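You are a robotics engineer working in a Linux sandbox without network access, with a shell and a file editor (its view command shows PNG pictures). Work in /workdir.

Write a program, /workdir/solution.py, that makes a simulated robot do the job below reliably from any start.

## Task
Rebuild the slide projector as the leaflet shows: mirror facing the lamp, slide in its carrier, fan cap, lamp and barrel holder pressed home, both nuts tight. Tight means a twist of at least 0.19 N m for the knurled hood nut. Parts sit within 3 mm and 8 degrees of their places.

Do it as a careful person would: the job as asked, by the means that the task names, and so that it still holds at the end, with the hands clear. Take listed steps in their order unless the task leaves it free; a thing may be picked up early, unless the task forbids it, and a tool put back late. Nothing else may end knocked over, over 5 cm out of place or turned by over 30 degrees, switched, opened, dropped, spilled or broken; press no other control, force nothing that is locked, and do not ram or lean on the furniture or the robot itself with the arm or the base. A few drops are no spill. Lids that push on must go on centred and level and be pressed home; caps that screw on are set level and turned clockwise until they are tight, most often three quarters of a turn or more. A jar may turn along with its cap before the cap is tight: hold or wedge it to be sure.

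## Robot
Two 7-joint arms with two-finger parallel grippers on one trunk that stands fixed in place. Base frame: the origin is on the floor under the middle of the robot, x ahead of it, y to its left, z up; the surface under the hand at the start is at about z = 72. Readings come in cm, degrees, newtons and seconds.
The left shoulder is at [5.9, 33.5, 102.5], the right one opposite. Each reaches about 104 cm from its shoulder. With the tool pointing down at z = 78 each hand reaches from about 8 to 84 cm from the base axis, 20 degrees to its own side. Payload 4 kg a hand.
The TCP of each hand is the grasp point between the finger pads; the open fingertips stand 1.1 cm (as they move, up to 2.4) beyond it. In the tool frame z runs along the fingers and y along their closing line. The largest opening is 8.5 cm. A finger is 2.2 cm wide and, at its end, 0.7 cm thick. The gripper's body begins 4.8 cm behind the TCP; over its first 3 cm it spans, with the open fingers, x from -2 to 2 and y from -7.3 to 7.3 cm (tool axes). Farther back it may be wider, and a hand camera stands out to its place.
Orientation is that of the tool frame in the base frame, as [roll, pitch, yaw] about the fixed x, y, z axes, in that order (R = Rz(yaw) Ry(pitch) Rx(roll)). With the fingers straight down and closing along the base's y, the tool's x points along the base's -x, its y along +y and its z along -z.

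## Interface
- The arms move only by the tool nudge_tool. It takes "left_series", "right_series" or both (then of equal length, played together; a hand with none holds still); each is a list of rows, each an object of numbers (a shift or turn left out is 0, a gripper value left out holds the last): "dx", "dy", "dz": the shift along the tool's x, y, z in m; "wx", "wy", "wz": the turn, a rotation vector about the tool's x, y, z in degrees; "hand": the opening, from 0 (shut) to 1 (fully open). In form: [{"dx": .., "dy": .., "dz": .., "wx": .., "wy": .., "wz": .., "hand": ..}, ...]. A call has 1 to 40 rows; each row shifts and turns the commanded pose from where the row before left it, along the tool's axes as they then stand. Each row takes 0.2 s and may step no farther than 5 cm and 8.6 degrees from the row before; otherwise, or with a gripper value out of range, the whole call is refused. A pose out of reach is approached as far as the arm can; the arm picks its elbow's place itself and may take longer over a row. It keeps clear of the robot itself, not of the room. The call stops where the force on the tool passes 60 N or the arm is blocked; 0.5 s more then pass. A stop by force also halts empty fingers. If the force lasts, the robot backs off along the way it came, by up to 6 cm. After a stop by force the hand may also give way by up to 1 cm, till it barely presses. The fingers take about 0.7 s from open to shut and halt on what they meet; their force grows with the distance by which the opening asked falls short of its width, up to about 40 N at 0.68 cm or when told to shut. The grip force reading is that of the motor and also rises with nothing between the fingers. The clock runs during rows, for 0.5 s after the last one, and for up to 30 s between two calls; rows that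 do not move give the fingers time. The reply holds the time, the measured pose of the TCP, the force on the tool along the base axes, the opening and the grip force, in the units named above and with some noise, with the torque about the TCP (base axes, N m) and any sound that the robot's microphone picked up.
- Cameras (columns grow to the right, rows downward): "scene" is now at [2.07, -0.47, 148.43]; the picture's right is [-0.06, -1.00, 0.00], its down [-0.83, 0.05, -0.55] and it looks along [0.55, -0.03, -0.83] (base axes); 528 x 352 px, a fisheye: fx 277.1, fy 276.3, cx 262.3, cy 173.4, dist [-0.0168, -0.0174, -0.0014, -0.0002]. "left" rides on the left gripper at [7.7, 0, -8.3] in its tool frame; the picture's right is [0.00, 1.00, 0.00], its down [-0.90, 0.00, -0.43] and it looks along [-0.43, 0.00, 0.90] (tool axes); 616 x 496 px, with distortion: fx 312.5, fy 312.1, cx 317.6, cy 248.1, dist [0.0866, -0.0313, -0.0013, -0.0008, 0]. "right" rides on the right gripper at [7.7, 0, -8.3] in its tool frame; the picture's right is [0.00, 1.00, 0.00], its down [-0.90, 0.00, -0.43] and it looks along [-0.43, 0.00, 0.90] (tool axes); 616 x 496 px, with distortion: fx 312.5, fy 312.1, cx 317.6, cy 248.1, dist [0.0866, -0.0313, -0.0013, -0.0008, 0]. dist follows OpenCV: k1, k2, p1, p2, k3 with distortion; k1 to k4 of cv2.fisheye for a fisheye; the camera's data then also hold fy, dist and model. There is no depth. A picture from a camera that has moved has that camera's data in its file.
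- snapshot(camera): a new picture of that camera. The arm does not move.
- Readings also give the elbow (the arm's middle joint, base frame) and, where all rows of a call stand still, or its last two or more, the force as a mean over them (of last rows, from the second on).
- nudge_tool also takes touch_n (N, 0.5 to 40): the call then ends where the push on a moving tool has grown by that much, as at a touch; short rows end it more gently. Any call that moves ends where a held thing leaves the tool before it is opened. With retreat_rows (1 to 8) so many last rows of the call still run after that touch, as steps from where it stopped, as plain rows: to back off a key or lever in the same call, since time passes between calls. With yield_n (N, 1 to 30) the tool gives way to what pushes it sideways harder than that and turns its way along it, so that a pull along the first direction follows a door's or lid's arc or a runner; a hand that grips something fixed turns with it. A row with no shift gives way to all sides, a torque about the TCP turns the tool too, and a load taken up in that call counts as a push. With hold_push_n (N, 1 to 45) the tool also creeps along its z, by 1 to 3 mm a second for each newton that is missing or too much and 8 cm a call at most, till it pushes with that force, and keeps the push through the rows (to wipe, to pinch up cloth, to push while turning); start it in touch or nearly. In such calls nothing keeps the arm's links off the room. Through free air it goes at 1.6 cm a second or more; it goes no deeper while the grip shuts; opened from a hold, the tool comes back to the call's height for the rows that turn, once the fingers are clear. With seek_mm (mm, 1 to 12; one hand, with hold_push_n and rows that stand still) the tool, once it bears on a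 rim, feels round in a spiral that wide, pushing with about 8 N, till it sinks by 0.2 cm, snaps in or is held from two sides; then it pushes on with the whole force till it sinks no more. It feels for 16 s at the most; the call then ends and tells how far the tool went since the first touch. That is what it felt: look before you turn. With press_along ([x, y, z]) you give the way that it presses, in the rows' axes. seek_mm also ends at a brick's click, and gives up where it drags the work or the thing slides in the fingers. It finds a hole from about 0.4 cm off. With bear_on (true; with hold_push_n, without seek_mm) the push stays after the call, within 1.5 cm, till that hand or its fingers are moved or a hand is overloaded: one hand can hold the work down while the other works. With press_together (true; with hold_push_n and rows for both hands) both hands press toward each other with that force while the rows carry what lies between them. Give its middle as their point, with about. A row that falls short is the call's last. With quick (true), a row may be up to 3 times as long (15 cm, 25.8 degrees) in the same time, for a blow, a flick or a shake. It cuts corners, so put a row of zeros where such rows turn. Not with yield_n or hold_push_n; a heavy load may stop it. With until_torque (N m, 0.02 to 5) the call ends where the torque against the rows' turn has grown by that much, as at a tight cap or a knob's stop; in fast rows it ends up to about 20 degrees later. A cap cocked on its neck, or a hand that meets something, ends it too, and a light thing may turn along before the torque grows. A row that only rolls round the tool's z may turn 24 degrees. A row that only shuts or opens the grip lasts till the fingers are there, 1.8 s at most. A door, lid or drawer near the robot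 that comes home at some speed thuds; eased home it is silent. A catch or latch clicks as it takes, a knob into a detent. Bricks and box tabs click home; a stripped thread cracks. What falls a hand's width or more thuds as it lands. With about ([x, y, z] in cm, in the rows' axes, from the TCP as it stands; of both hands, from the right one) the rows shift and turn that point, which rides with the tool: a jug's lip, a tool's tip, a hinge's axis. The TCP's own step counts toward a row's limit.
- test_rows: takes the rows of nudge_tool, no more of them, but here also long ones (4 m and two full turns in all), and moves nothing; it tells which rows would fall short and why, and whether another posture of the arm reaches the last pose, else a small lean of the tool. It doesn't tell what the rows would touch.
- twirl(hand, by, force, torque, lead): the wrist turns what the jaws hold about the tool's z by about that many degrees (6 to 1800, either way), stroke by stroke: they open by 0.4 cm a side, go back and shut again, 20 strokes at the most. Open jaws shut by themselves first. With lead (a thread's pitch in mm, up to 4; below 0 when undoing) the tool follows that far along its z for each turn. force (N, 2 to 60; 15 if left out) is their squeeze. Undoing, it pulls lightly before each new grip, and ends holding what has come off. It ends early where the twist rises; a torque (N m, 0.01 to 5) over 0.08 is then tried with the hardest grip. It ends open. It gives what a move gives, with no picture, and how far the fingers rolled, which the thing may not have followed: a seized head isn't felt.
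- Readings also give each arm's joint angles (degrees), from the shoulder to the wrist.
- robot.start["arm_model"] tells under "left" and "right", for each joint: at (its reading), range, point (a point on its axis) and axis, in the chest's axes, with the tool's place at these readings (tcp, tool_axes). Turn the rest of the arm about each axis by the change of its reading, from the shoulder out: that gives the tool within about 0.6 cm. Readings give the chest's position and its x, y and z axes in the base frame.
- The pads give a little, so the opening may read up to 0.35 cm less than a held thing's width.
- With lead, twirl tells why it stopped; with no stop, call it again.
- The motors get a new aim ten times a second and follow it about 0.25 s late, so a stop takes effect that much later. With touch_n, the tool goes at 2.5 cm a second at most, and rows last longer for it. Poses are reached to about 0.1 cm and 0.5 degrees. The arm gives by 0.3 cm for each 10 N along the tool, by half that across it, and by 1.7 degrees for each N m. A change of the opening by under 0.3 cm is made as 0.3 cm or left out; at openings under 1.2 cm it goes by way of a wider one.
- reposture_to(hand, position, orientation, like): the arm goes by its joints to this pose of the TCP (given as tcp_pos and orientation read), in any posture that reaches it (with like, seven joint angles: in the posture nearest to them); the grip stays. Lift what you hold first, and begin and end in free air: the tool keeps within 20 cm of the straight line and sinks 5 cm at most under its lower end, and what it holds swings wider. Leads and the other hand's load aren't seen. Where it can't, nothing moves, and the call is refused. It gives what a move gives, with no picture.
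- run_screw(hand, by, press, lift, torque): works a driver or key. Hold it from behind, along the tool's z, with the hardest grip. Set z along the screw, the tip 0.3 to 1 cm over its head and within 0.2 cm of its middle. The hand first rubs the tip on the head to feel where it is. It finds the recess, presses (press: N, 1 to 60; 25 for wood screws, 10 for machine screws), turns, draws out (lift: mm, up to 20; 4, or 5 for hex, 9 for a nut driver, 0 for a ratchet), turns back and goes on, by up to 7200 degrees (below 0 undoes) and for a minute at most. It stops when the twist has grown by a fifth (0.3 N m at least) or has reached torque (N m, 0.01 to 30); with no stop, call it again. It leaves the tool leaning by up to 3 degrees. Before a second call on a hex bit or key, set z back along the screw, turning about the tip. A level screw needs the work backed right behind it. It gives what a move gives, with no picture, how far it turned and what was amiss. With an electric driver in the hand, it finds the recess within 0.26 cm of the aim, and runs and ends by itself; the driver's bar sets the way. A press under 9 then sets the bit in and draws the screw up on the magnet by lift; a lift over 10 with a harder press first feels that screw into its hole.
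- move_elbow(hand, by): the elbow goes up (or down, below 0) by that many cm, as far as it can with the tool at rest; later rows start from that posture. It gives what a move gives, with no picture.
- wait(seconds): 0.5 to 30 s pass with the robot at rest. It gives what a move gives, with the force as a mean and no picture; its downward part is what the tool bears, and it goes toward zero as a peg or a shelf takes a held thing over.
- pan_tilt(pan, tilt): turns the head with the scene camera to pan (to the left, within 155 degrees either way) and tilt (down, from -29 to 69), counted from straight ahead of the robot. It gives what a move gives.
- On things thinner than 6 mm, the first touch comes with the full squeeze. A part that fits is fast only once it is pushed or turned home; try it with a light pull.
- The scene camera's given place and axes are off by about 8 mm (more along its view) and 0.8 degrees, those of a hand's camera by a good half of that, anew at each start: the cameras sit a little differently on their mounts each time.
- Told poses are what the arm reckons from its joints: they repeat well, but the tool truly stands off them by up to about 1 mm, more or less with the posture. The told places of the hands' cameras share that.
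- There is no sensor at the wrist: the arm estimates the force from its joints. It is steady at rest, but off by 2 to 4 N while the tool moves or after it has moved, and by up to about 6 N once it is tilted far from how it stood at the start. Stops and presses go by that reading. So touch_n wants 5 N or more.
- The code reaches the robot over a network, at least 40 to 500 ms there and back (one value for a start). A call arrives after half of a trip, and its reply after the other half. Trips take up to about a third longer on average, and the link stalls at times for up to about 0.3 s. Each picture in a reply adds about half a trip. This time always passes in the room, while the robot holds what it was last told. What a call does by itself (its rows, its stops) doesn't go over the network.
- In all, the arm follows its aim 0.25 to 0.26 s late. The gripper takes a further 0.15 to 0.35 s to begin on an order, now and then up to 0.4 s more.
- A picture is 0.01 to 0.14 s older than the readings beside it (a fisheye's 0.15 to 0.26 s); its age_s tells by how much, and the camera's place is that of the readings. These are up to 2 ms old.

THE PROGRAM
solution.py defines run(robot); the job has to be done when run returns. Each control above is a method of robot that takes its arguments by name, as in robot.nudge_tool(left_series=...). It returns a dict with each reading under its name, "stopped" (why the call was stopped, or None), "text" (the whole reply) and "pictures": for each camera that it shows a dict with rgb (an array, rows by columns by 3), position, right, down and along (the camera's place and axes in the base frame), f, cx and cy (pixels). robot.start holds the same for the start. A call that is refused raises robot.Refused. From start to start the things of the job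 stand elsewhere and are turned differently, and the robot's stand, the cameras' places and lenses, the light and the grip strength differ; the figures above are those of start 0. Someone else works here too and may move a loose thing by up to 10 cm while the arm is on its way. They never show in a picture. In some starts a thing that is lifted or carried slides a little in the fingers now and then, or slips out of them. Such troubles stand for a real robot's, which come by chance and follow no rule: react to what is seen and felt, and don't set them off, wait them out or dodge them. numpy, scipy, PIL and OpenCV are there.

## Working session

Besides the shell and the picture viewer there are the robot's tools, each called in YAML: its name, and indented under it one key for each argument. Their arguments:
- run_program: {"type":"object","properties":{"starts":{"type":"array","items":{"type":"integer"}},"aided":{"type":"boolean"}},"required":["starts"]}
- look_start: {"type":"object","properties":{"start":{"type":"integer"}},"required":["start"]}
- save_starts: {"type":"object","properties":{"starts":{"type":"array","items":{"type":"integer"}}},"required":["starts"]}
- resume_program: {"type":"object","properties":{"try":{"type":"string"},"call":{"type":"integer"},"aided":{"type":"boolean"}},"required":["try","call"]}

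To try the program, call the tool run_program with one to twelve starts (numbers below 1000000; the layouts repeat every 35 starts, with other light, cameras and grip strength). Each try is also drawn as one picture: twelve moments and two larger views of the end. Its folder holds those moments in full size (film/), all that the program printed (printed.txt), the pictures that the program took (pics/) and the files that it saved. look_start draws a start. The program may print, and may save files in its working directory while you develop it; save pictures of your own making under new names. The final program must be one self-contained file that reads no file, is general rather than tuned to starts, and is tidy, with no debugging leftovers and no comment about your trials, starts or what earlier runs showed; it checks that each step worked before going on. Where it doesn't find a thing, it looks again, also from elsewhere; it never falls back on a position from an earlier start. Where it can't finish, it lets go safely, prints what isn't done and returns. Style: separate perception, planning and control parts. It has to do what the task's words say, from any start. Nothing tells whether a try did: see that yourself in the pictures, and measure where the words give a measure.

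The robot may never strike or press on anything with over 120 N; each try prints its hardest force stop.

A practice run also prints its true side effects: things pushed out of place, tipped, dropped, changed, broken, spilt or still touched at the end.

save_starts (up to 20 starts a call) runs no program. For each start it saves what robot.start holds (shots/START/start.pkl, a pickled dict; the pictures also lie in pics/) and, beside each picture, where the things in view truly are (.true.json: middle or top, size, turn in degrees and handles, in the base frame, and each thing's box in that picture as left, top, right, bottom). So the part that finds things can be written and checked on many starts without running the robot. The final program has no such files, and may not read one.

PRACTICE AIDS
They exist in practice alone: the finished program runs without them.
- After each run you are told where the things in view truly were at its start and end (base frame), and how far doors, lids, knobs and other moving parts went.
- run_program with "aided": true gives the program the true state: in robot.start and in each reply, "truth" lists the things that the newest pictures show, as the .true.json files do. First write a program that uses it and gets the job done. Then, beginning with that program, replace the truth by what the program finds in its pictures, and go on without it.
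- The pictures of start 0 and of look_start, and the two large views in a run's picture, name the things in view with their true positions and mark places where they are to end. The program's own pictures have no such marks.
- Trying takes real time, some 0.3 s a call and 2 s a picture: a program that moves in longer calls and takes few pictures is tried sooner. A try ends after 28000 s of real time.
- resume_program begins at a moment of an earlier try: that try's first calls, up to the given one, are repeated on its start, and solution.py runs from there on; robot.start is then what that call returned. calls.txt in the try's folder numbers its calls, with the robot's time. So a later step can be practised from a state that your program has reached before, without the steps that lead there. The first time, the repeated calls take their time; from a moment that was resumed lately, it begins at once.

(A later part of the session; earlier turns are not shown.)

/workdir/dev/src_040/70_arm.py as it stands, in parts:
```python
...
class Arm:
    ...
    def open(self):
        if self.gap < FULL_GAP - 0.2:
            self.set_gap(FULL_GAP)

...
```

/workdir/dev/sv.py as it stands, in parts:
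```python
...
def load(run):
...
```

```bash
cd /workdir; ls runs/041_start1198 runs/041_start1198/film; ls runs/041_start1198/pics | grep png | tr '\n' ' '; cat runs/041_start1198/printed.txt; cat runs/041_start1198/pics/$(ls runs/041_start1198/pics | grep json | tail -1); grep -n "snapshot\|twirl" runs/041_start1198/calls.txt | tail -70 | cut -c1-120
```

```text
runs/041_start1198:
calls.txt
film
film.png
pics
printed.txt
solution.py

runs/041_start1198/film:
00_0s.png
01_43s.png
02_93s.png
03_168s.png
04_258s.png
05_372s.png
06_465s.png
07_648s.png
08_996s.png
09_1248s.png
10_1469s.png
11_1646s.png
000_left.png 000_right.png 000_scene.png 006_left.png 009_left.png 013_left.png 016_left.png 021_right.png 025_right.png 028_right.png 032_right.png 036_right.png 040_right.png 044_right.png 050_left.png 054_left.png 057_left.png 061_left.png 065_left.png 068_left.png 076_left.png 081_left.png 084_left.png 095_left.png 098_left.png 103_right.png 106_right.png 110_right.png 118_right.png 123_right.png 126_right.png 145_right.png 151_right.png 156_right.png 160_right.png 163_right.png 171_right.png 176_right.png 185_right.png 188_right.png 192_right.png 199_right.png 205_right.png 208_right.png 228_right.png 232_right.png 236_left.png 239_left.png 243_left.png 250_left.png 255_left.png 258_left.png 270_left.png 276_left.png 280_left.png 283_left.png 286_left.png 294_left.png 299_left.png 302_left.png 311_left.png 315_left.png 319_left.png 322_left.png 325_left.png 332_left.png 338_left.png 341_left.png 351_left.png 354_left.png 360_left.png 363_left.png 366_left.png 373_left.png 379_left.png 382_left.png 391_right.png 394_right.png 400_left.png 403_left.png 406_left.png 413_left.png 418_left.png 421_left.png 430_left.png 433_left.png 438_right.png 441_right.png 444_right.png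 451_right.png 454_right.png 457_right.png 474_left.png 477_left.png 482_right.png 485_right.png 488_right.png 496_right.png 500_right.png 503_right.png 520_left.png 523_left.png 528_right.png 531_right.png 534_right.png 541_right.png 547_right.png 553_right.png 558_right.png 565_right.png 569_right.png 572_right.png 582_right.png 585_right.png 590_left.png 593_left.png 596_left.png 603_left.png 608_left.png 611_left.png 620_right.png 623_right.png 626_right.png 630_right.png 633_right.png 640_right.png 644_right.png 647_right.png 656_right.png 659_right.png 662_right.png 665_right.png 668_right.png 675_right.png 681_right.png 689_right.png 692_right.png 695_right.png 702_right.png 707_right.png 710_right.png 730_right.png 733_right.png Setback: the slide carrier is not in the fingers.
The projector is rebuilt.
{"position": [60.24, -24.22, 94.94], "right": [-0.867, -0.4983, -0.0034], "down": [-0.4103, 0.7101, 0.5721], "along": [-0.2827, 0.4974, -0.8201], "f": 312.5, "cx": 317.6, "cy": 248.1, "fy": 312.1, "dist": [0.0866, -0.0313, -0.0013, -0.0008, 0], "model": "radial", "age_s": 0.05}372:372 710.4 s snapshot
376:376 722.0 s snapshot
379:379 724.7 s snapshot
388:388 742.9 s snapshot
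391:391 751.1 s snapshot
395:395 760.2 s snapshot
398:398 766.3 s snapshot
401:401 773.0 s snapshot
408:408 783.1 s snapshot
411:411 786.3 s snapshot
414:414 789.0 s snapshot
418:418 856.3 s twirl
419:419 927.5 s twirl
420:420 975.4 s twirl
421:421 995.7 s twirl
428:428 1010.9 s snapshot
431:431 1016.9 s snapshot
436:436 1027.5 s snapshot
439:439 1033.6 s snapshot
442:442 1038.9 s snapshot
449:449 1048.8 s snapshot
453:453 1053.5 s snapshot
456:456 1056.2 s snapshot
460:460 1124.8 s twirl
461:461 1184.4 s twirl
462:462 1248.2 s twirl
463:463 1256.7 s twirl
470:470 1270.8 s snapshot
473:473 1276.3 s snapshot
478:478 1286.0 s snapshot
481:481 1290.9 s snapshot
484:484 1297.3 s snapshot
491:491 1307.8 s snapshot
497:497 1313.8 s snapshot
502:502 1323.4 s snapshot
507:507 1334.8 s snapshot
514:514 1345.0 s snapshot
518:518 1361.1 s snapshot
521:521 1365.5 s snapshot
531:531 1378.4 s snapshot
534:534 1382.4 s snapshot
538:538 1396.4 s snapshot
541:541 1404.5 s snapshot
544:544 1414.4 s snapshot
551:551 1424.5 s snapshot
556:556 1430.8 s snapshot
559:559 1434.0 s snapshot
568:568 1454.6 s snapshot
571:571 1461.9 s snapshot
574:574 1464.5 s snapshot
577:577 1469.8 s snapshot
580:580 1476.2 s snapshot
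587:587 1487.0 s snapshot
591:591 1492.0 s snapshot
594:594 1495.3 s snapshot
603:603 1505.5 s snapshot
606:606 1511.8 s snapshot
609:609 1514.8 s snapshot
612:612 1520.0 s snapshot
615:615 1524.7 s snapshot
622:622 1535.3 s snapshot
627:627 1551.5 s snapshot
635:635 1562.7 s snapshot
638:638 1569.8 s snapshot
641:641 1577.8 s snapshot
648:648 1587.9 s snapshot
653:653 1598.9 s snapshot
656:656 1602.1 s snapshot
675:675 1634.1 s snapshot
678:678 1640.0 s snapshot
```

```bash
cd /workdir; grep -n "^def \|^class \|^    def " solution.py | sed -n '1,400p' | awk -F: '{printf "%s:%s; ", $1, $2}' | cut -c1-9000; echo; sed -n '/^def run/,$p' solution.py
```

```text
32:def unit(v); 37:def pose_of(position=(0, 0, 0), rotation=None); 45:def shift(x=0.0, y=0.0, z=0.0); 49:def turn(axis, degrees=1.0); 54:def inverse(pose); 58:def apply(pose, points); 62:def rotation_vector(pose); 66:def offset_between(start, end); 71:def offset_by(pose, offset); 76:def apart(a, b); 82:def angle_between(a, b); 86:class Solid; 89:    def __init__(self, points, colour); 96:    def edges(self); 105:def box(xs, ys, zs, colour); 110:def rounded_box(xs, ys, zs, radius, colour); 118:def prism(xs, section, colour); 123:def lathe(profile, colour, at=(0, 0), sides=32); 129:def rod(zs, radius, colour, at=(0, 0), sides=32); 133:def disc(z, radius, colour="hole", at=(0, 0)); 138:def moved(pose, solids); 142:def mirrored(solids); 147:class Shape; 150:    def __init__(self, solids, spacing); 161:    def depths(self, points); 165:    def distance(self, points); 168:    def gap_to(self, points, enough); 177:    def hides(self, eye, points, margin); 189:    def outline(self); 212:    def skin(self); 230:    def cloud(self); 244:def fingertip(gap); 249:def pad_solids(gap); 257:def hand_solids(gap); 275:def _gripper(gap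, with_camera); 280:def gripper(gap, with_camera=True); 289:class Pinch; 298:class Kind; 310:    def alike(self); 318:def on_axis(*heights); 322:def tilted(degrees); 327:def channels(xs, ys, zs, colour); 334:def cradle(half_length, zs, colour); 340:def facing_x(x, z, solids); 350:def base_solids(); 376:def board_solids(); 386:def rack_solids(); 393:def bench_solids(); 404:def wheel_solids(); 410:def lamp_solids(); 416:def hood_solids(); 421:def nut_solids(); 425:def carrier_solids(); 429:def barrel_solids(); 433:def holder_solids(); 439:def plate(name, colour, panes, thickness=0.6); 447:def round_panes(*xs); 501:class Camera; 504:    def __init__(self); 509:class View; 512:    def __init__(self, picture, camera, tool, gap); 523:    def pose(self); 527:    def eye(self); 531:    def fingers(self); 535:    def from_tool(self); 541:    def project(self, points); 552:    def inside(self, pixels, border=3); 555:    def in_sight(self, points, screens); 561:def hidden(eye, points, screens); 575:def sample(image, pixels); 581:class Contour; 584:    def __init__(self, view, shape, pose, others); 598:    def match(self, pose, reach); 625:def twist_rows(points, pull, origin); 630:def solve_robustly(rows, offsets, weights, prior, prior_offset, reach); 644:class Fit; 653:    def merit(self); 657:    def convinces(self); 664:    def suggests(self); 669:    def confirms(self); 674:def fit_edges(shape, pose, views, spread, reaches, others=(), expected=None); 701:def find_pads(views); 717:def calibrate(views, base_pose, reaches); 758:def tints(rgb, table_rgb); 765:def likelihood(brightness, hue, colour); 776:def learn_table_colour(views); 787:class Window; 790:    def __init__(self, view, world, without, target, field_of_view, half); 818:    def canvas(self, half=None); 821:    def shows(self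, thing); 825:    def project(self, points); 830:    def paint(self, canvas, solids, pose, labels=None); 844:    def weigh(self, colour); 850:    def edges(self); 856:    def edge_agreement(self, points, tangents, shifts); 862:    def stencils(self, shape, pose, half=None); 879:def relief(world, without); 889:def likely_places(thing, views, world, count); 911:def best_views(views, point, count); 913:    def rank(view); 920:def upright(down); 926:def resting_turns(kind); 932:def grain(shape); 937:def windows_on(thing, middle, views, world, margin); 944:def slide_stencils(thing, place, turns, views, world); 968:def shortlist(poses, count); 974:def coarse_poses(thing, place, turns, views, world, count); 983:def colour_agreement(thing, pose, views, world); 992:def footing(thing, pose, world); 1000:def refine(thing, pose, views, world, spread=None); 1015:def best_of(fits); 1019:def fit_near(thing, place, views, world); 1026:def fit_leaning(thing, place, views, world); 1035:def measure(thing, views, world); 1047:def follow(fixture, views, world, play); 1057:def fit_by_edges(part, place, views, world); 1075:def search(thing, views, world, refuted=(), tiles=()); 1081:    def is_new(point); 1093:def search_rack(plate, views, world); 1105:def disc_contrast(thing, face, radii, view, world); 1116:def is_reversed(part, views, world); 1131:def reverse(part, world); 1140:def settled(kind, pose); 1152:def fit_in_hand(part, hold, view, world); 1159:    def fit_from(drop, pitch); 1179:def turn_to_pins(lamp, views, world); 1192:def find_leaflet(views, world); 1207:class Thing; 1217:    def middle(self); 1221:class World; 1224:    def __init__(self); 1230:    def known(self, without=()); 1234:    def loose(self); 1237:    def neighbours(self, part, reach); 1244:    def screens(self, without=());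 1248:    def move(self, thing, pose); 1263:def rotations(axis, degrees); 1270:def wrapped(degrees); 1274:class Kinematics; 1277:    def __init__(self, model, chest); 1287:    def links(self, joints); 1297:    def forward(self, joints); 1300:    def place_wrists(self, wrists, rolls); 1318:    def solve(self, poses); 1346:class Obstacles; 1349:    def __init__(self, world, without=()); 1356:    def clearance(self, shape, pose, enough, floor_bonus=0.0); 1365:    def balked_at(self, tools); 1371:def between(start, end, shares); 1376:def raised(pose, height); 1380:def leg_clearance(kinematics, obstacles, body, start, end, enough); 1395:def plan_way(kinematics, obstacles, body, start, end); 1397:    def aloft(stop, z, inward); 1430:def viewing_pose(target, distance, heading, dip); 1436:def handiest(arm, poses, extra_costs, accept); 1445:def plan_look(arm, world, thing, earlier, distance); 1484:class Transfer; 1496:def grasps_of(kind); 1511:def leaning_costs(tools, widths, level); 1520:class Station; 1523:    def __init__(self, arms, kind, pose, obstacles, play, coaxial=False, room=0.15); 1535:    def tilt_from(self, other); 1539:    def crowding(self, grasp, member); 1548:    def offer(self, arm, grasp); 1562:    def offers(self, grasp); 1569:def fits_hand(kind, grasp); 1575:def cheapest_transfer(kind, source, target, bound=MAKESHIFT); 1592:def free_places(world, without, count); 1607:def lying_at(kind, rotation, place); 1613:def landing_pose(kind, pose, world); 1621:def resting_poses(part, world); 1630:def plan_transfer(arms, world, part, goal, coaxial); 1657:def plan_aside(arms, world, part, cramped); 1667:def plan_drag(arm, world, part); 1673:    def room(way); 1677:    def fits(tool, way); 1696:def trial_shifts(tool); 1703:def plan_rest(arm, world); 1723:class Setback(Exception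); 1727:class Arm; 1730:    def __init__(self, robot, side); 1742:    def reading(self, name); 1746:    def pose(self); 1751:    def joints(self); 1755:    def gap(self); 1759:    def stopped(self); 1763:    def holding(self); 1767:    def body(self); 1772:    def call(self, control, aim, **arguments); 1782:    def rows(self, rows, aim, **options); 1785:    def rows_to(self, pose, step); 1793:    def straight(self, pose, step=4.0, **options); 1797:    def go(self, pose, joints); 1814:    def set_gap(self, gap); 1817:    def open_fingers(self); 1821:    def look(self); 1836:class Rig; 1839:    def __init__(self, robot); 1843:    def use(self, arm); 1851:    def park(self, arm); 1856:    def arm_for(self, point); 1860:    def travel(self, arm, pose); 1872:    def survey(self, arm, stations); 1884:    def look_at(self, arm, thing, count, distance=None); 1895:    def get_bearings(self); 1925:    def spot(self, thing, views, refuted=(), tiles=(), least=FAINT); 1937:    def locate(self, part); 1961:    def take_note(self, part, pose, views); 1976:    def relocate(self, fixture); 2004:def come_down(arm, pose, gently); 2014:def rise(arm, height); 2018:def push_down(arm, force, towards=None); 2024:def check_grip(arm); 2029:def grasp(rig, part, transfer); 2050:def lift(arm, world); 2061:def headroom(arm, world, tool); 2067:def watch_load(arm, world); 2077:def sight_base(arm, world, views); 2085:def let_go(arm); 2092:def set_down(rig, arm, goal); 2100:def put_aside(rig, part, transfer); 2106:def drag(rig, arm, part, tool, way); 2117:def make_room(rig, part); 2136:def has_reached(arm, tool, slack); 2141:def twist_in(arm, world, tool, slack); 2152:def insert(rig, arm, goal, step); 2157:    def seated_tool(); 2186:def tighten(arm); 2198:def clear_hand(rig, arm); 2215:def press_home(rig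, part, goal); 2238:class Step; 2263:def misfit(part, goal); 2272:def make_fast(rig, arm, part, goal, step); 2285:def advance(rig, part, step); 2317:def persist(rig, attempt); 2335:def run(robot); 

def run(robot):
    """Get the bearings, take the steps in their order and clear the hands."""
    rig, steps = Rig(robot), list(STEPS)
    parts = list(rig.world.parts)
    try:
        going = persist(rig, rig.get_bearings)
        while going and steps:
            part = next(part for part in parts if part.kind is steps[0].kind)
            going = persist(rig, lambda: advance(rig, part, steps[0]))
            if going:
                parts.remove(part)
                steps.pop(0)
        for arm in rig.arms:
            rig.park(arm)
    except Setback as setback:
        print(f"Stopped: {setback}.")
    print("Not done: " + ", ".join(step.kind.name for step in steps) + "." if steps else "The projector is rebuilt.")
```

```bash
cd /workdir/dev; cat > chk041.py <<'EOF'
import glob, json, sys, numpy as np, cv2
B={1198:(54.5,-3.2),1234:(59.5,1.8),1270:(59.5,1.8),1306:(54.5,-8.2),1342:(54.5,1.8),1378:(59.5,1.8),1414:(54.5,-8.2),1450:(54.5,-3.2),1486:(54.5,-13.2),1522:(54.5,-3.2),1558:(54.5,1.8),1594:(59.5,-8.2)}
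def proj(c,P):
    d=np.array(P)-c['position'];x,y,z=d@c['right'],d@c['down'],d@c['along']
    if z<=1: return None
    a,b=x/z,y/z;r=a*a+b*b;k=1+c['dist'][0]*r+c['dist'][1]*r*r
    return np.array([c['cx']+c['f']*a*k,c['cy']+c['fy']*b*k]),np.linalg.norm(d),r
def crop(f,c,P,half,size=330):
    p,d,_=proj(c,P);im=cv2.imread(f);h=half*c['f']/d
    s=size/(2*h);M=np.array([[s,0,size/2-s*p[0]],[0,s,size/2-s*p[1]]])
    im=cv2.warpAffine(im,M,(size,size),flags=cv2.INTER_CUBIC)
    return (255*(im/255.)**.65).astype(np.uint8)
def pics(s):
    for f in sorted(glob.glob(f'/workdir/runs/041_start{s}/pics/*_[lr]*.png')):
        yield f,json.load(open(f[:-4]+'.json'))
def sheet(ims,cols,f='/workdir/dev/m.png'):
    while len(ims)%cols: ims.append(np.zeros_like(ims[0]))
    cv2.imwrite(f,np.vstack([np.hstack(ims[i:i+cols]) for i in range(0,len(ims),cols)]))
if __name__=='__main__':
    s=int(sys.argv[1]);ims=[]
    P=[B[s][0],B[s][1]+2,78]
    for f,c in pics(s):
        q=proj(c,P)
        if q is None or q[2]>1 or not(30<q[0][0]<590 and 30<q[0][1]<470) or q[1]>40: continue
        if c['position'][1]>B[s][1]+2: continue
        im=crop(f,c,P,9,200);cv2.putText(im,f.split('/')[-1][:-4],(2,14),0,.5,(0,255,255),1);ims.append(im)
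    print(len(ims));sheet(ims,8)
EOF
python3 chk041.py 1198
```

```text
35
```

View /workdir/dev/m.png

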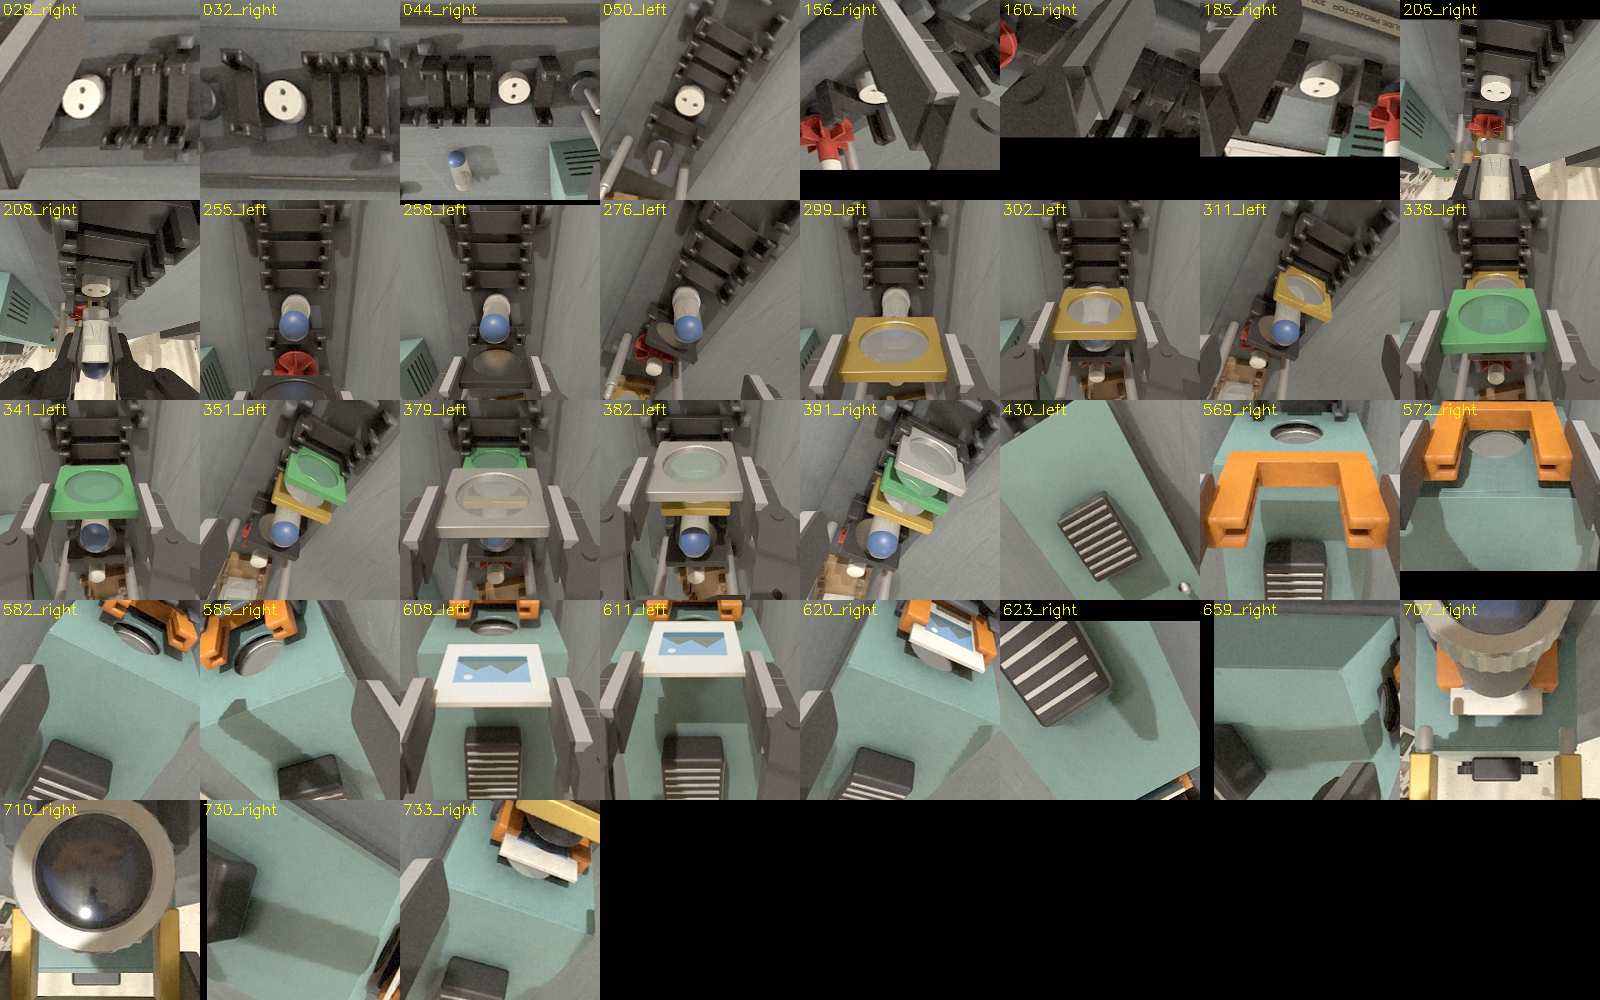

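```bash
cd /workdir/dev; cat > chk041b.py <<'EOF'
from chk041 import *
A=[];C=[]
for s,(bx,by) in B.items():
    P=[bx,by+3.5,78.5];L=[]
    for f,c in pics(s):
        q=proj(c,P)
        if q is None or q[2]>1 or not(30<q[0][0]<590 and 30<q[0][1]<470) or q[1]>32: continue
        if c['position'][1]>by+4: continue
        im=crop(f,c,P,6.5,390);h=cv2.cvtColor(im[60:330,60:330],cv2.COLOR_BGR2HSV).astype(int)
        fr=lambda lo,hi,sm:(((h[...,0]>=lo)&(h[...,0]<=hi)&(h[...,1]>sm)&(h[...,2]>70)).mean())
        obl=abs(c['position'][0]-bx)>3
        L.append((f,im,fr(15,30,110),fr(50,75,90),fr(100,125,60),obl))
    full=[l for l in L if l[2]>.004 and l[3]>.004 and l[4]>.003 and l[5]]
    l=full[-1];im=l[1].copy();cv2.putText(im,f"{s} "+l[0].split('/')[-1][:-4],(2,16),0,.6,(0,255,255),1);A.append(im)
    first=next(i for i,l in enumerate(L) if l[2]>.03 and l[4]>.0005 or l[2]>.08)
    m=[l for l in L[:first] if l[5] and l[4]>.003]
    l=m[-1] if m else L[first-1];im=l[1].copy();cv2.putText(im,f"{s} "+l[0].split('/')[-1][:-4],(2,16),0,.6,(0,255,255),1);C.append(im)
sheet(A,4,'/workdir/dev/m.png');sheet(C,4,'/workdir/dev/m2.png')
EOF
python3 chk041b.py
```

```text
(no output)
```

View /workdir/dev/m.png

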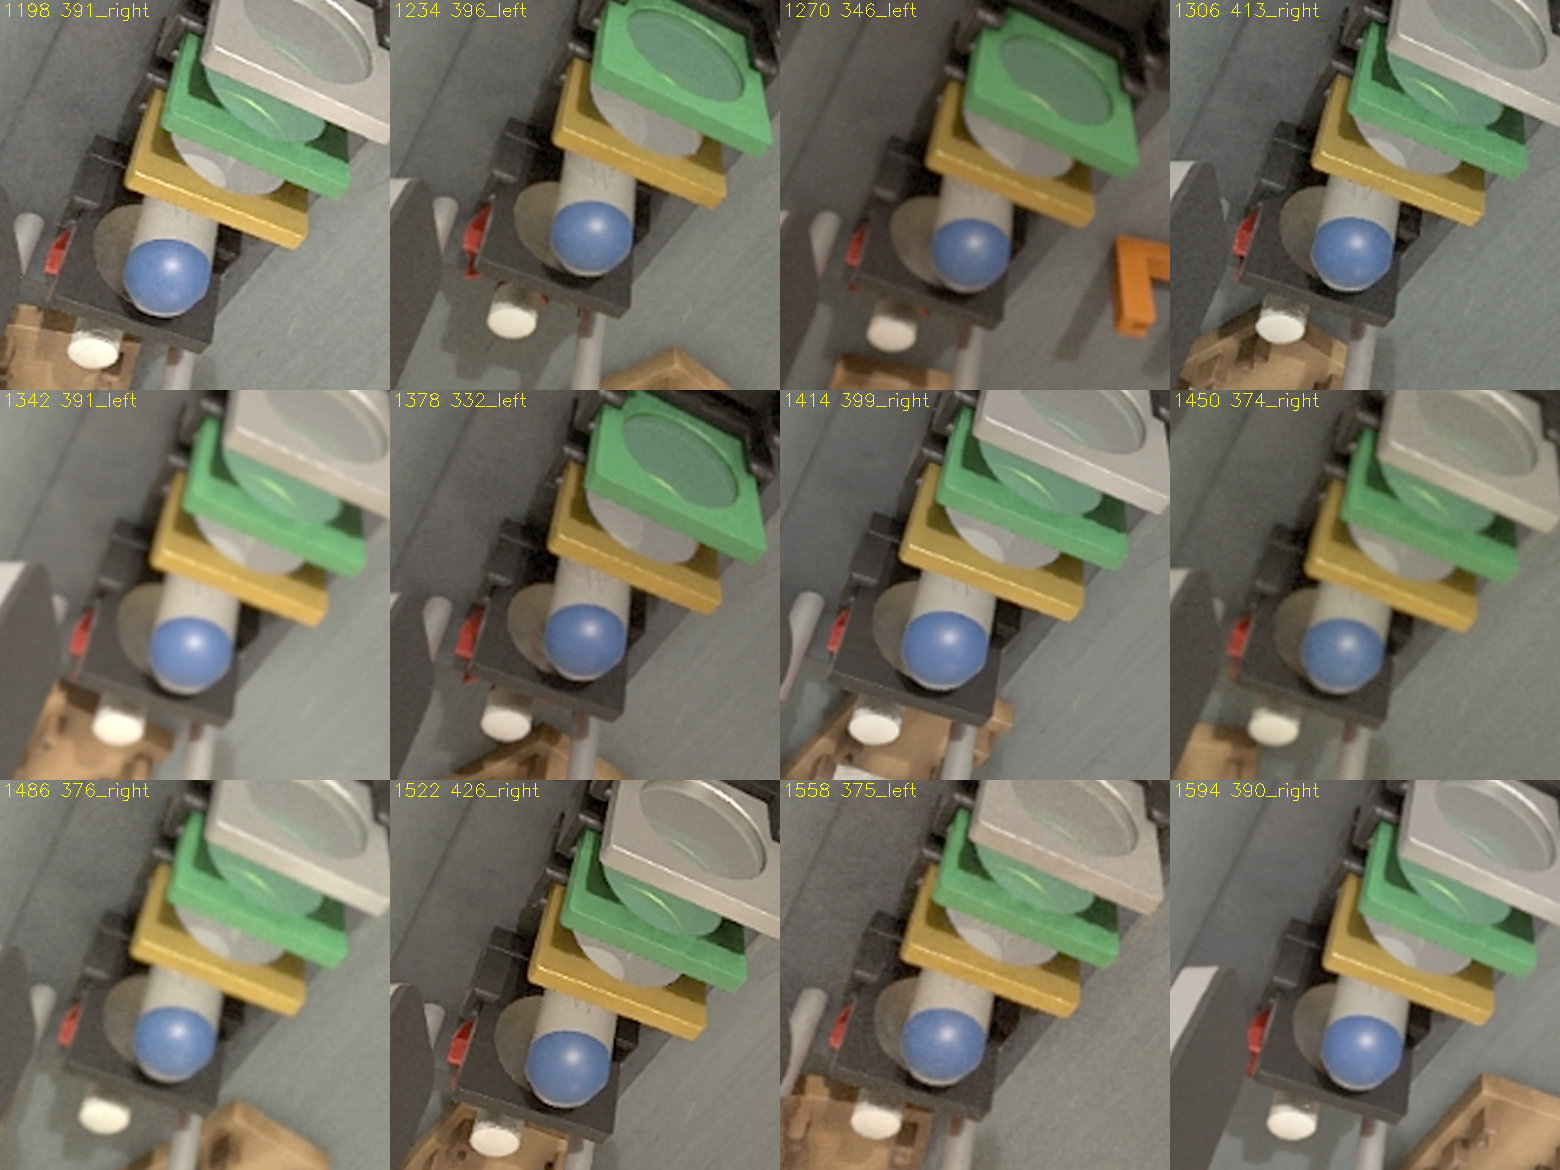

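View /workdir/dev/m2.png

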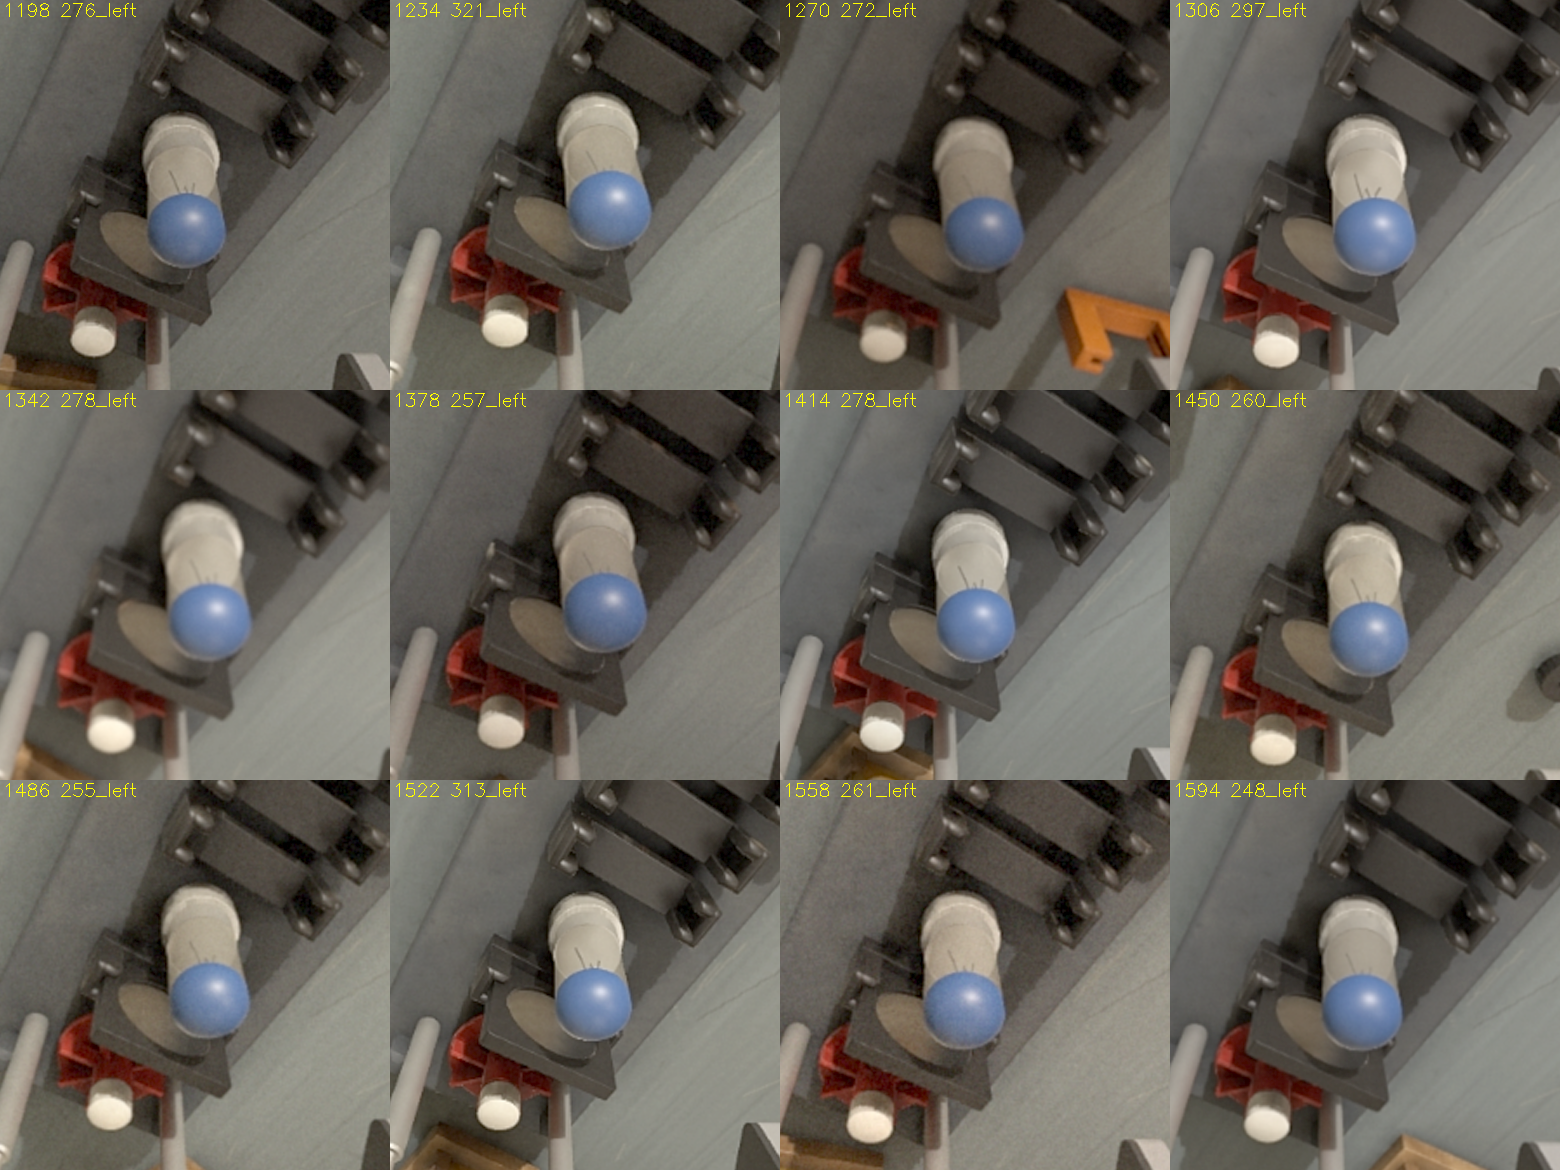

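```bash
cd /workdir/dev; cat > chk041c.py <<'EOF'
from chk041 import *
A=[]
for s,n0 in ((1234,396),(1270,346),(1378,332)):
    bx,by=B[s];P=[bx,by,79];k=0
    for f,c in pics(s):
        n=int(f.split('/')[-1][:3])
        q=proj(c,P)
        if n<=n0+25 or q is None or q[2]>1 or not(30<q[0][0]<590 and 30<q[0][1]<470) or q[1]>34: continue
        im=crop(f,c,P,7,260);cv2.putText(im,f"{s} "+f.split('/')[-1][:-4],(2,16),0,.5,(0,255,255),1);A.append(im);k+=1
        if k==6: break
sheet(A,6,'/workdir/dev/m.png')
im=cv2.imread('/workdir/runs/041_start1198/film.png');print(im.shape)
EOF
python3 chk041c.py; sed -n 2186,2197p ../solution.py; sed -n 2215,2284p ../solution.py
```

```text
(1000, 1280, 3)
def tighten(arm):
    """Run the held nut down and then turn it a little farther; tells whether it came tight."""
    for _ in range(4):
        arm.call("twirl", None, hand=arm.side, by=1080, force=15, torque=TIGHT, lead=1.0)
        if arm.stopped:
            break
    if not any(sign in (arm.stopped or "") for sign in ("twist", "too hard")):
        return False
    arm.call("twirl", None, hand=arm.side, by=60, force=15, torque=SAFE, lead=1.0)
    return True


def press_home(rig, part, goal):
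    """Press on the part's top with the shut fingertips; tells whether that top then is where it belongs."""
    arm, world = rig.arm_for(part.middle), rig.world
    top = apply(goal, (0, 0, part.kind.shape.corners[:, 2].max()))
    obstacles = Obstacles(world, [part])
    poses = np.array([shift(*top) @ turn(Z, yaw) @ turn(X, 180) @ shift(z=-fingertip(0)) for yaw in range(0, 360, 15)])
    tool = handiest(arm, poses, 0, lambda pose: obstacles.clearance(gripper(0), pose, 0.2) >= 0.2)
    if tool is None:
        raise Setback(f"there is no room to press on the {part.kind.name}")
    arm.set_gap(0)
    rig.travel(arm, raised(tool, 4))
    if not come_down(arm, raised(tool, -0.6), 1.8):
        push_down(arm, HOME)
    proud = arm.pose[2, 3] - tool[2, 3]
    rise(arm, HOVER + 2)
    return abs(proud) < 0.22


# ======================================================================================
# The job
# ======================================================================================

@dataclass(frozen=True, eq=False)
class Step:
    kind: Kind
    seat: np.ndarray        # the part's pose in the frame of the base
    depth: float            # how far above its seat it meets its guides
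    slack: float            # how far above its seat it may stop before it is let go
    finish: str = None      # "press" or "screw"


STEPS = (Step(WHEEL, shift(FAN_X, 0, 4.2), 3.3, 0.9),
         Step(CAP, shift(FAN_X, 0, 6.7), 0.8, 0.45, "press"),
         Step(LAMP, shift(LAMP_X, 0, 4.31), 1.0, 0.65, "press"),
         Step(MIRROR, shift(MIRROR_X, 0, OPTICAL_AXIS), 2.0, 0.9),
         Step(BRASS_LENS, shift(BRASS_X, 0, OPTICAL_AXIS), 2.0, 0.9),
         Step(GREEN_FILTER, shift(GREEN_X, 0, OPTICAL_AXIS), 2.0, 0.9),
         Step(STEEL_LENS, shift(STEEL_X, 0, OPTICAL_AXIS), 2.0, 0.9),
         Step(HOOD, shift(-4.28, 0, DECK), 7.6, 0.45),
         Step(NUT, shift(POST_X, POST_Y, 10.85), 1.0, 0.88, "screw"),
         Step(NUT, shift(POST_X, -POST_Y, 10.85), 1.0, 0.88, "screw"),
         Step(CARRIER, shift(CARRIER_X, 0, DECK), 2.2, 0.9),
         Step(SLIDE, shift(CARRIER_X, 0, OPTICAL_AXIS), 3.8, 0.9),
         Step(BARREL, shift(8.62, 0, OPTICAL_AXIS) @ turn(Y, 90), 1.3, 0.25),
         Step(HOLDER, shift(CRADLE_X, 0, 4.99), 1.2, 0.75, "press"))
MOST_MOVES, MOST_SETBACKS = 22, 10      # for one step


def misfit(part, goal):
    """The shift and the angle by which a part is off its goal."""
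    if part.kind.folds > 2:
        angle = angle_between(part.pose[:3, 2], goal[:3, 2])
    else:
        angle = min(apart(part.pose @ alike, goal)[1] for alike in part.kind.alike)
    return part.middle - apply(goal, part.kind.shape.middle), angle


def make_fast(rig, arm, part, goal, step):
    """Let go of a part that is in its seat, having screwed it tight first or pressing it home afterwards."""
    part.carrier = rig.world.base
    if step.finish == "screw":
        part.fast = tighten(arm)
    if arm is not None:
        arm.straight(arm.pose)
        let_go(arm)
    part.pose = goal
    if step.finish == "press":
        part.fast = press_home(rig, part, goal)
```

View /workdir/dev/m.png

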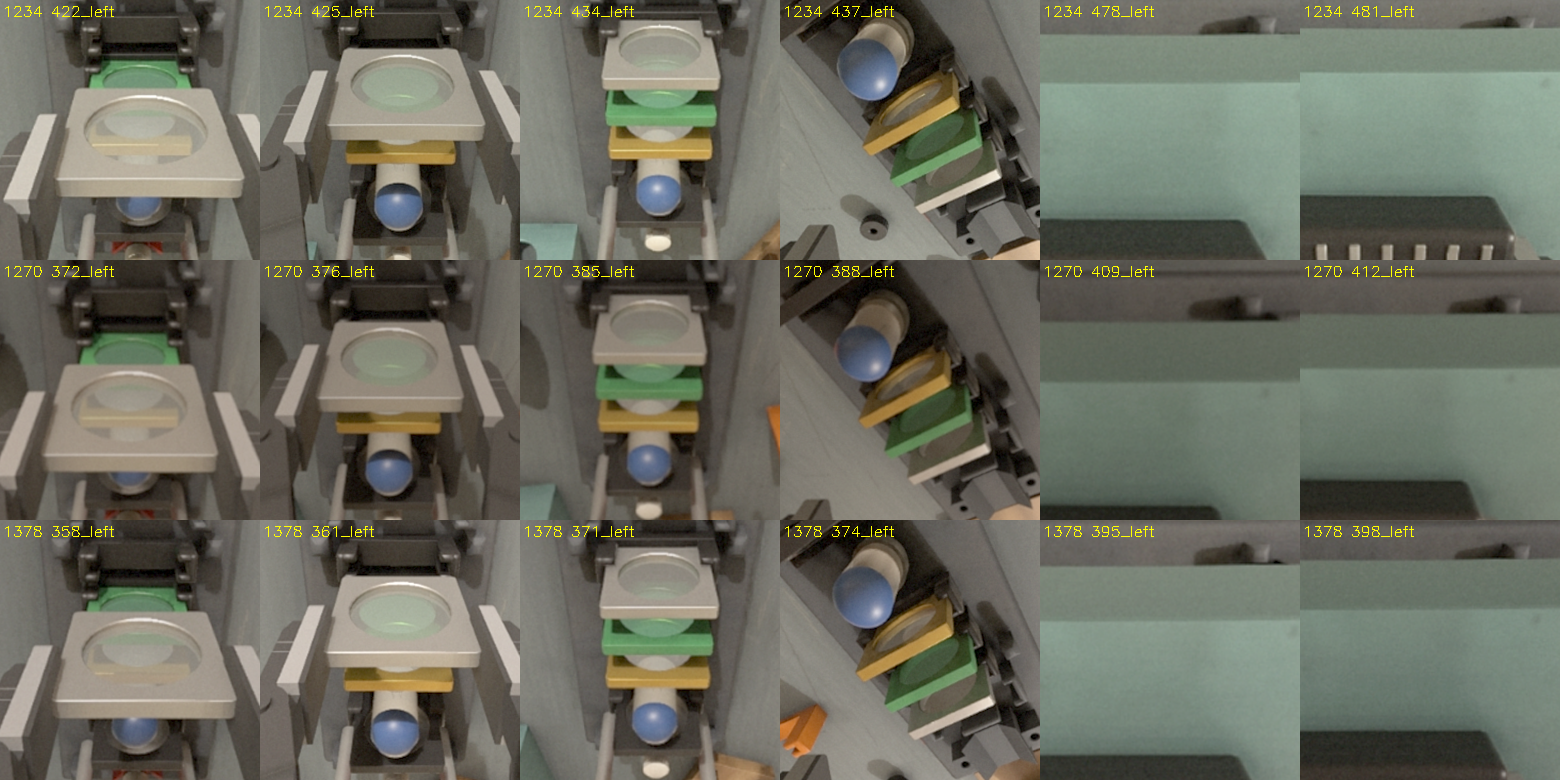

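View /workdir/runs/041_start1306/film.png

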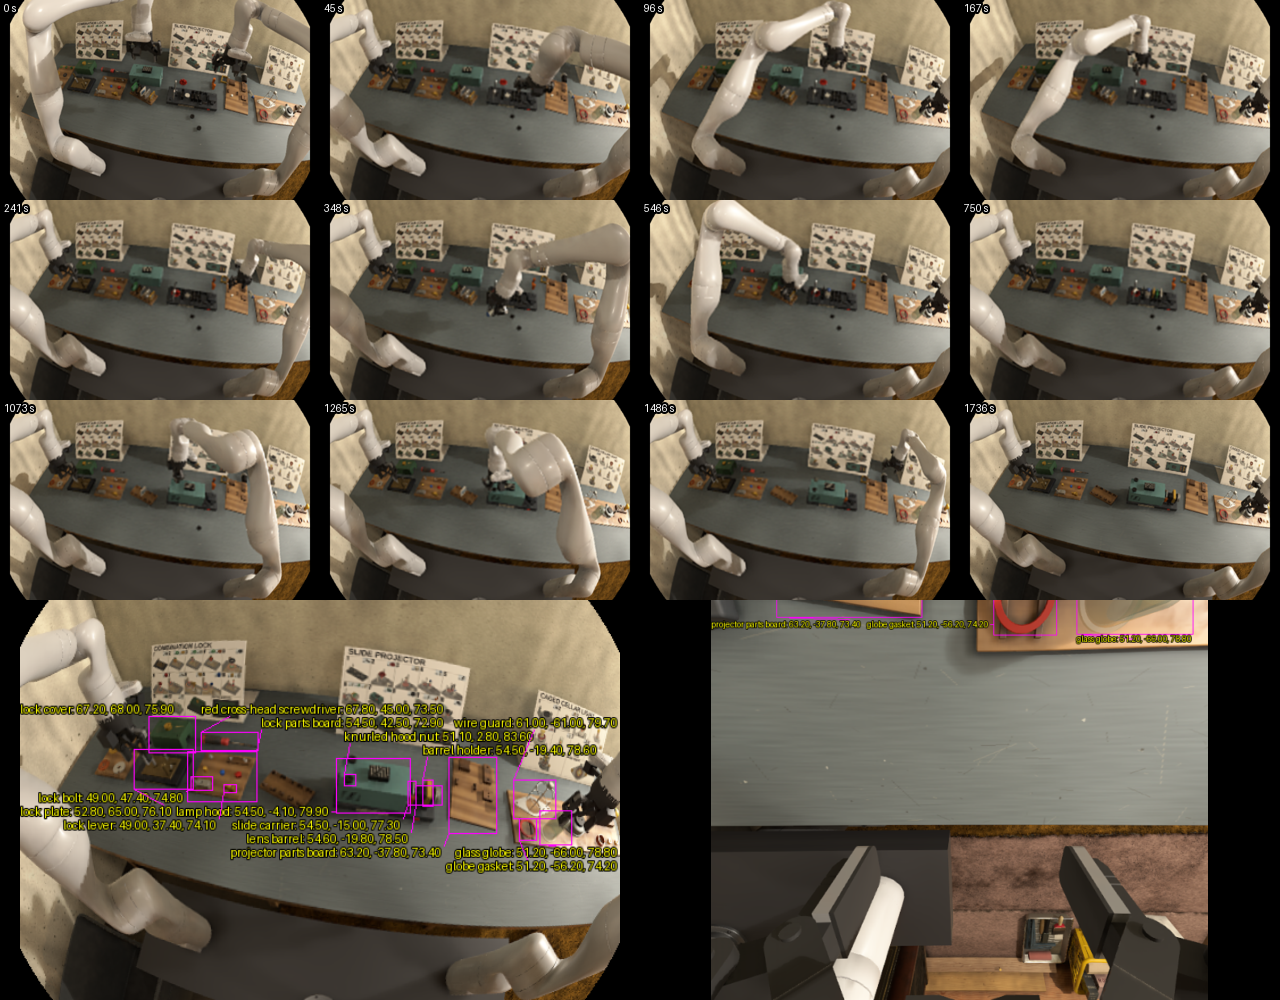

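```bash
cd /workdir/dev; cat > chk041d.py <<'EOF'
from chk041 import *
A=[]
for s,(bx,by) in B.items():
    ps=list(pics(s))
    def vis(c,P,m=25):
        q=proj(c,P);return q is not None and q[2]<1 and m<q[0][0]<616-m and m<q[0][1]<400 and q[1]<40
    both=[(f,c) for f,c in ps if vis(c,[bx-3.4,by+11,83.6]) and vis(c,[bx+3.4,by+11,83.6]) and c['position'][2]>88]
    f,c=both[-1];im=crop(f,c,[bx,by+11,83.6],6,260);cv2.putText(im,f"{s} "+f.split('/')[-1][:-4],(2,16),0,.5,(0,255,255),1);A.append(im)
    f,c=ps[-1];im=crop(f,c,[bx,by-9.5,79],7,260);cv2.putText(im,f"{s} "+f.split('/')[-1][:-4],(2,16),0,.5,(0,255,255),1);A.append(im)
sheet(A,6)
EOF
python3 chk041d.py
```

```text
(no output)
```

View /workdir/dev/m.png

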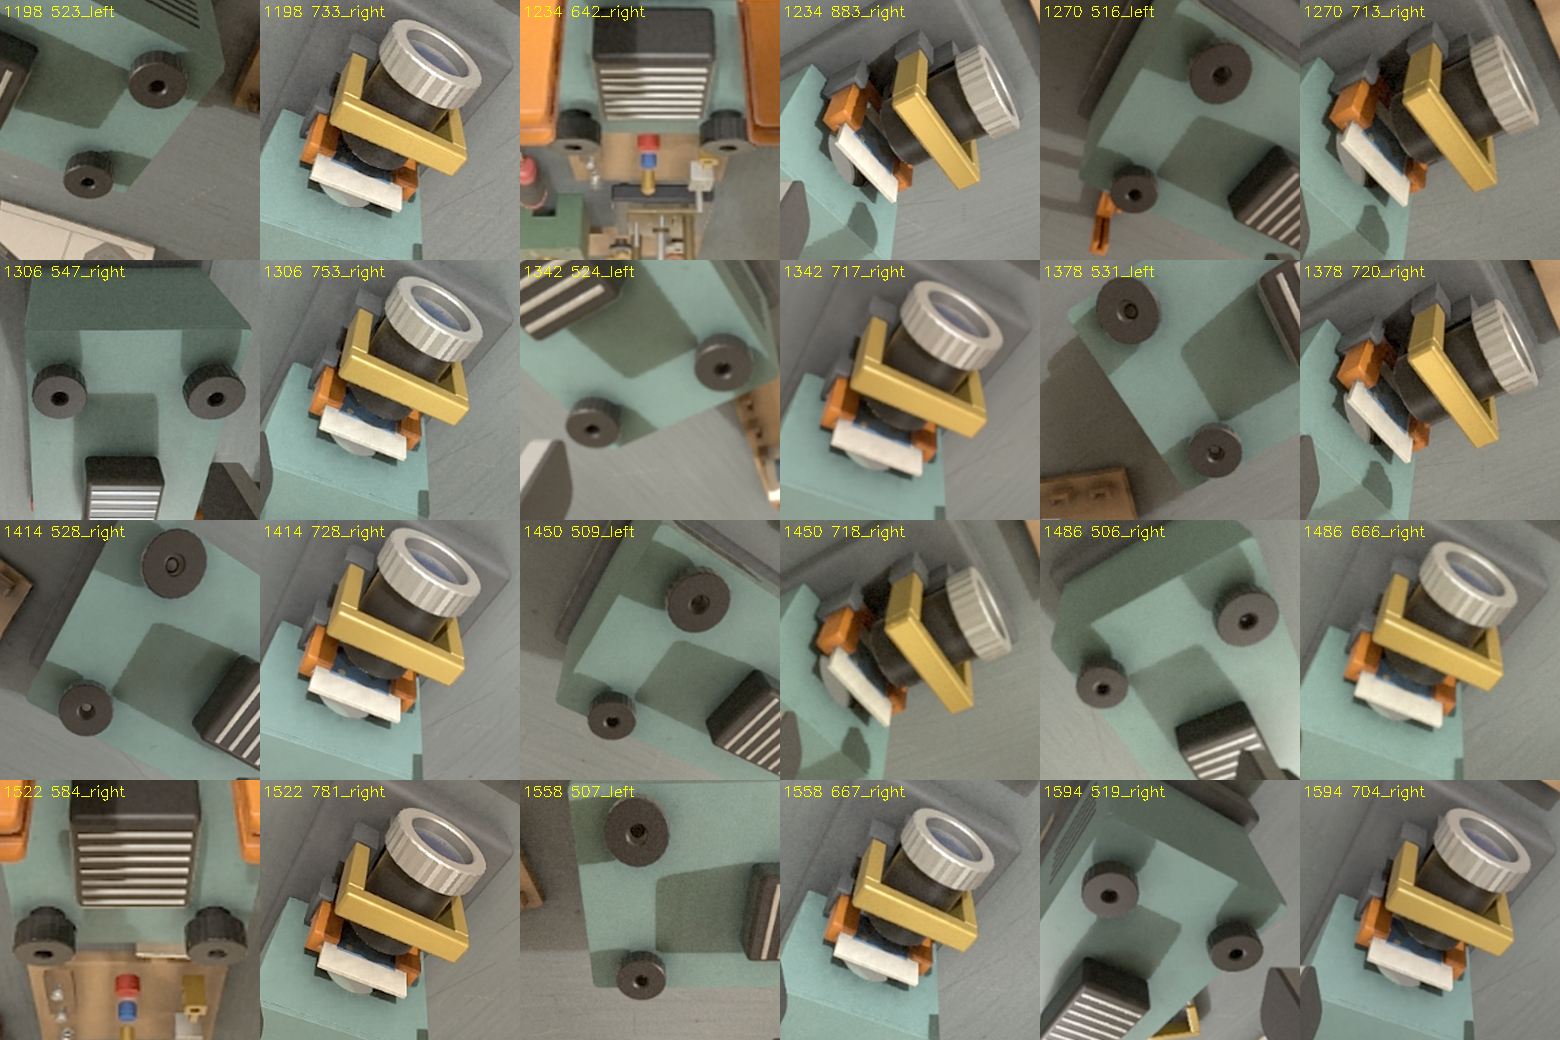

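```bash
cd /workdir; md5sum solution.py runs/041_start*/solution.py | awk '{print $1}' | sort | uniq -c; grep -n "TIGHT\b.*=\|SAFE\b.*=" solution.py | head -3; grep -h . runs/041_start*/printed.txt | sort | uniq -c; python3 -c "import ast;ast.parse(open('solution.py').read());print('ok')"
```

```text
     13 dbc703794baf0e3b513250e0d2f7504c
2001:TIGHT, SAFE = 0.28, 0.45    # the twists (N m) to which a nut is run down and then made sure of
2189:        arm.call("twirl", None, hand=arm.side, by=1080, force=15, torque=TIGHT, lead=1.0)
2194:    arm.call("twirl", None, hand=arm.side, by=60, force=15, torque=SAFE, lead=1.0)
      1 Setback: the barrel holder is not in the fingers.
      1 Setback: the barrel holder slipped from the fingers.
      1 Setback: the fan cap is not in the fingers.
      1 Setback: the fan wheel is not in the fingers.
      1 Setback: the fingers met something above the barrel holder.
      1 Setback: the hood is not in the fingers.
      1 Setback: the lens barrel slipped from the fingers.
      1 Setback: the slide carrier is not in the fingers.
      1 Setback: the steel-framed lens slipped from the fingers.
     12 The projector is rebuilt.
ok
```

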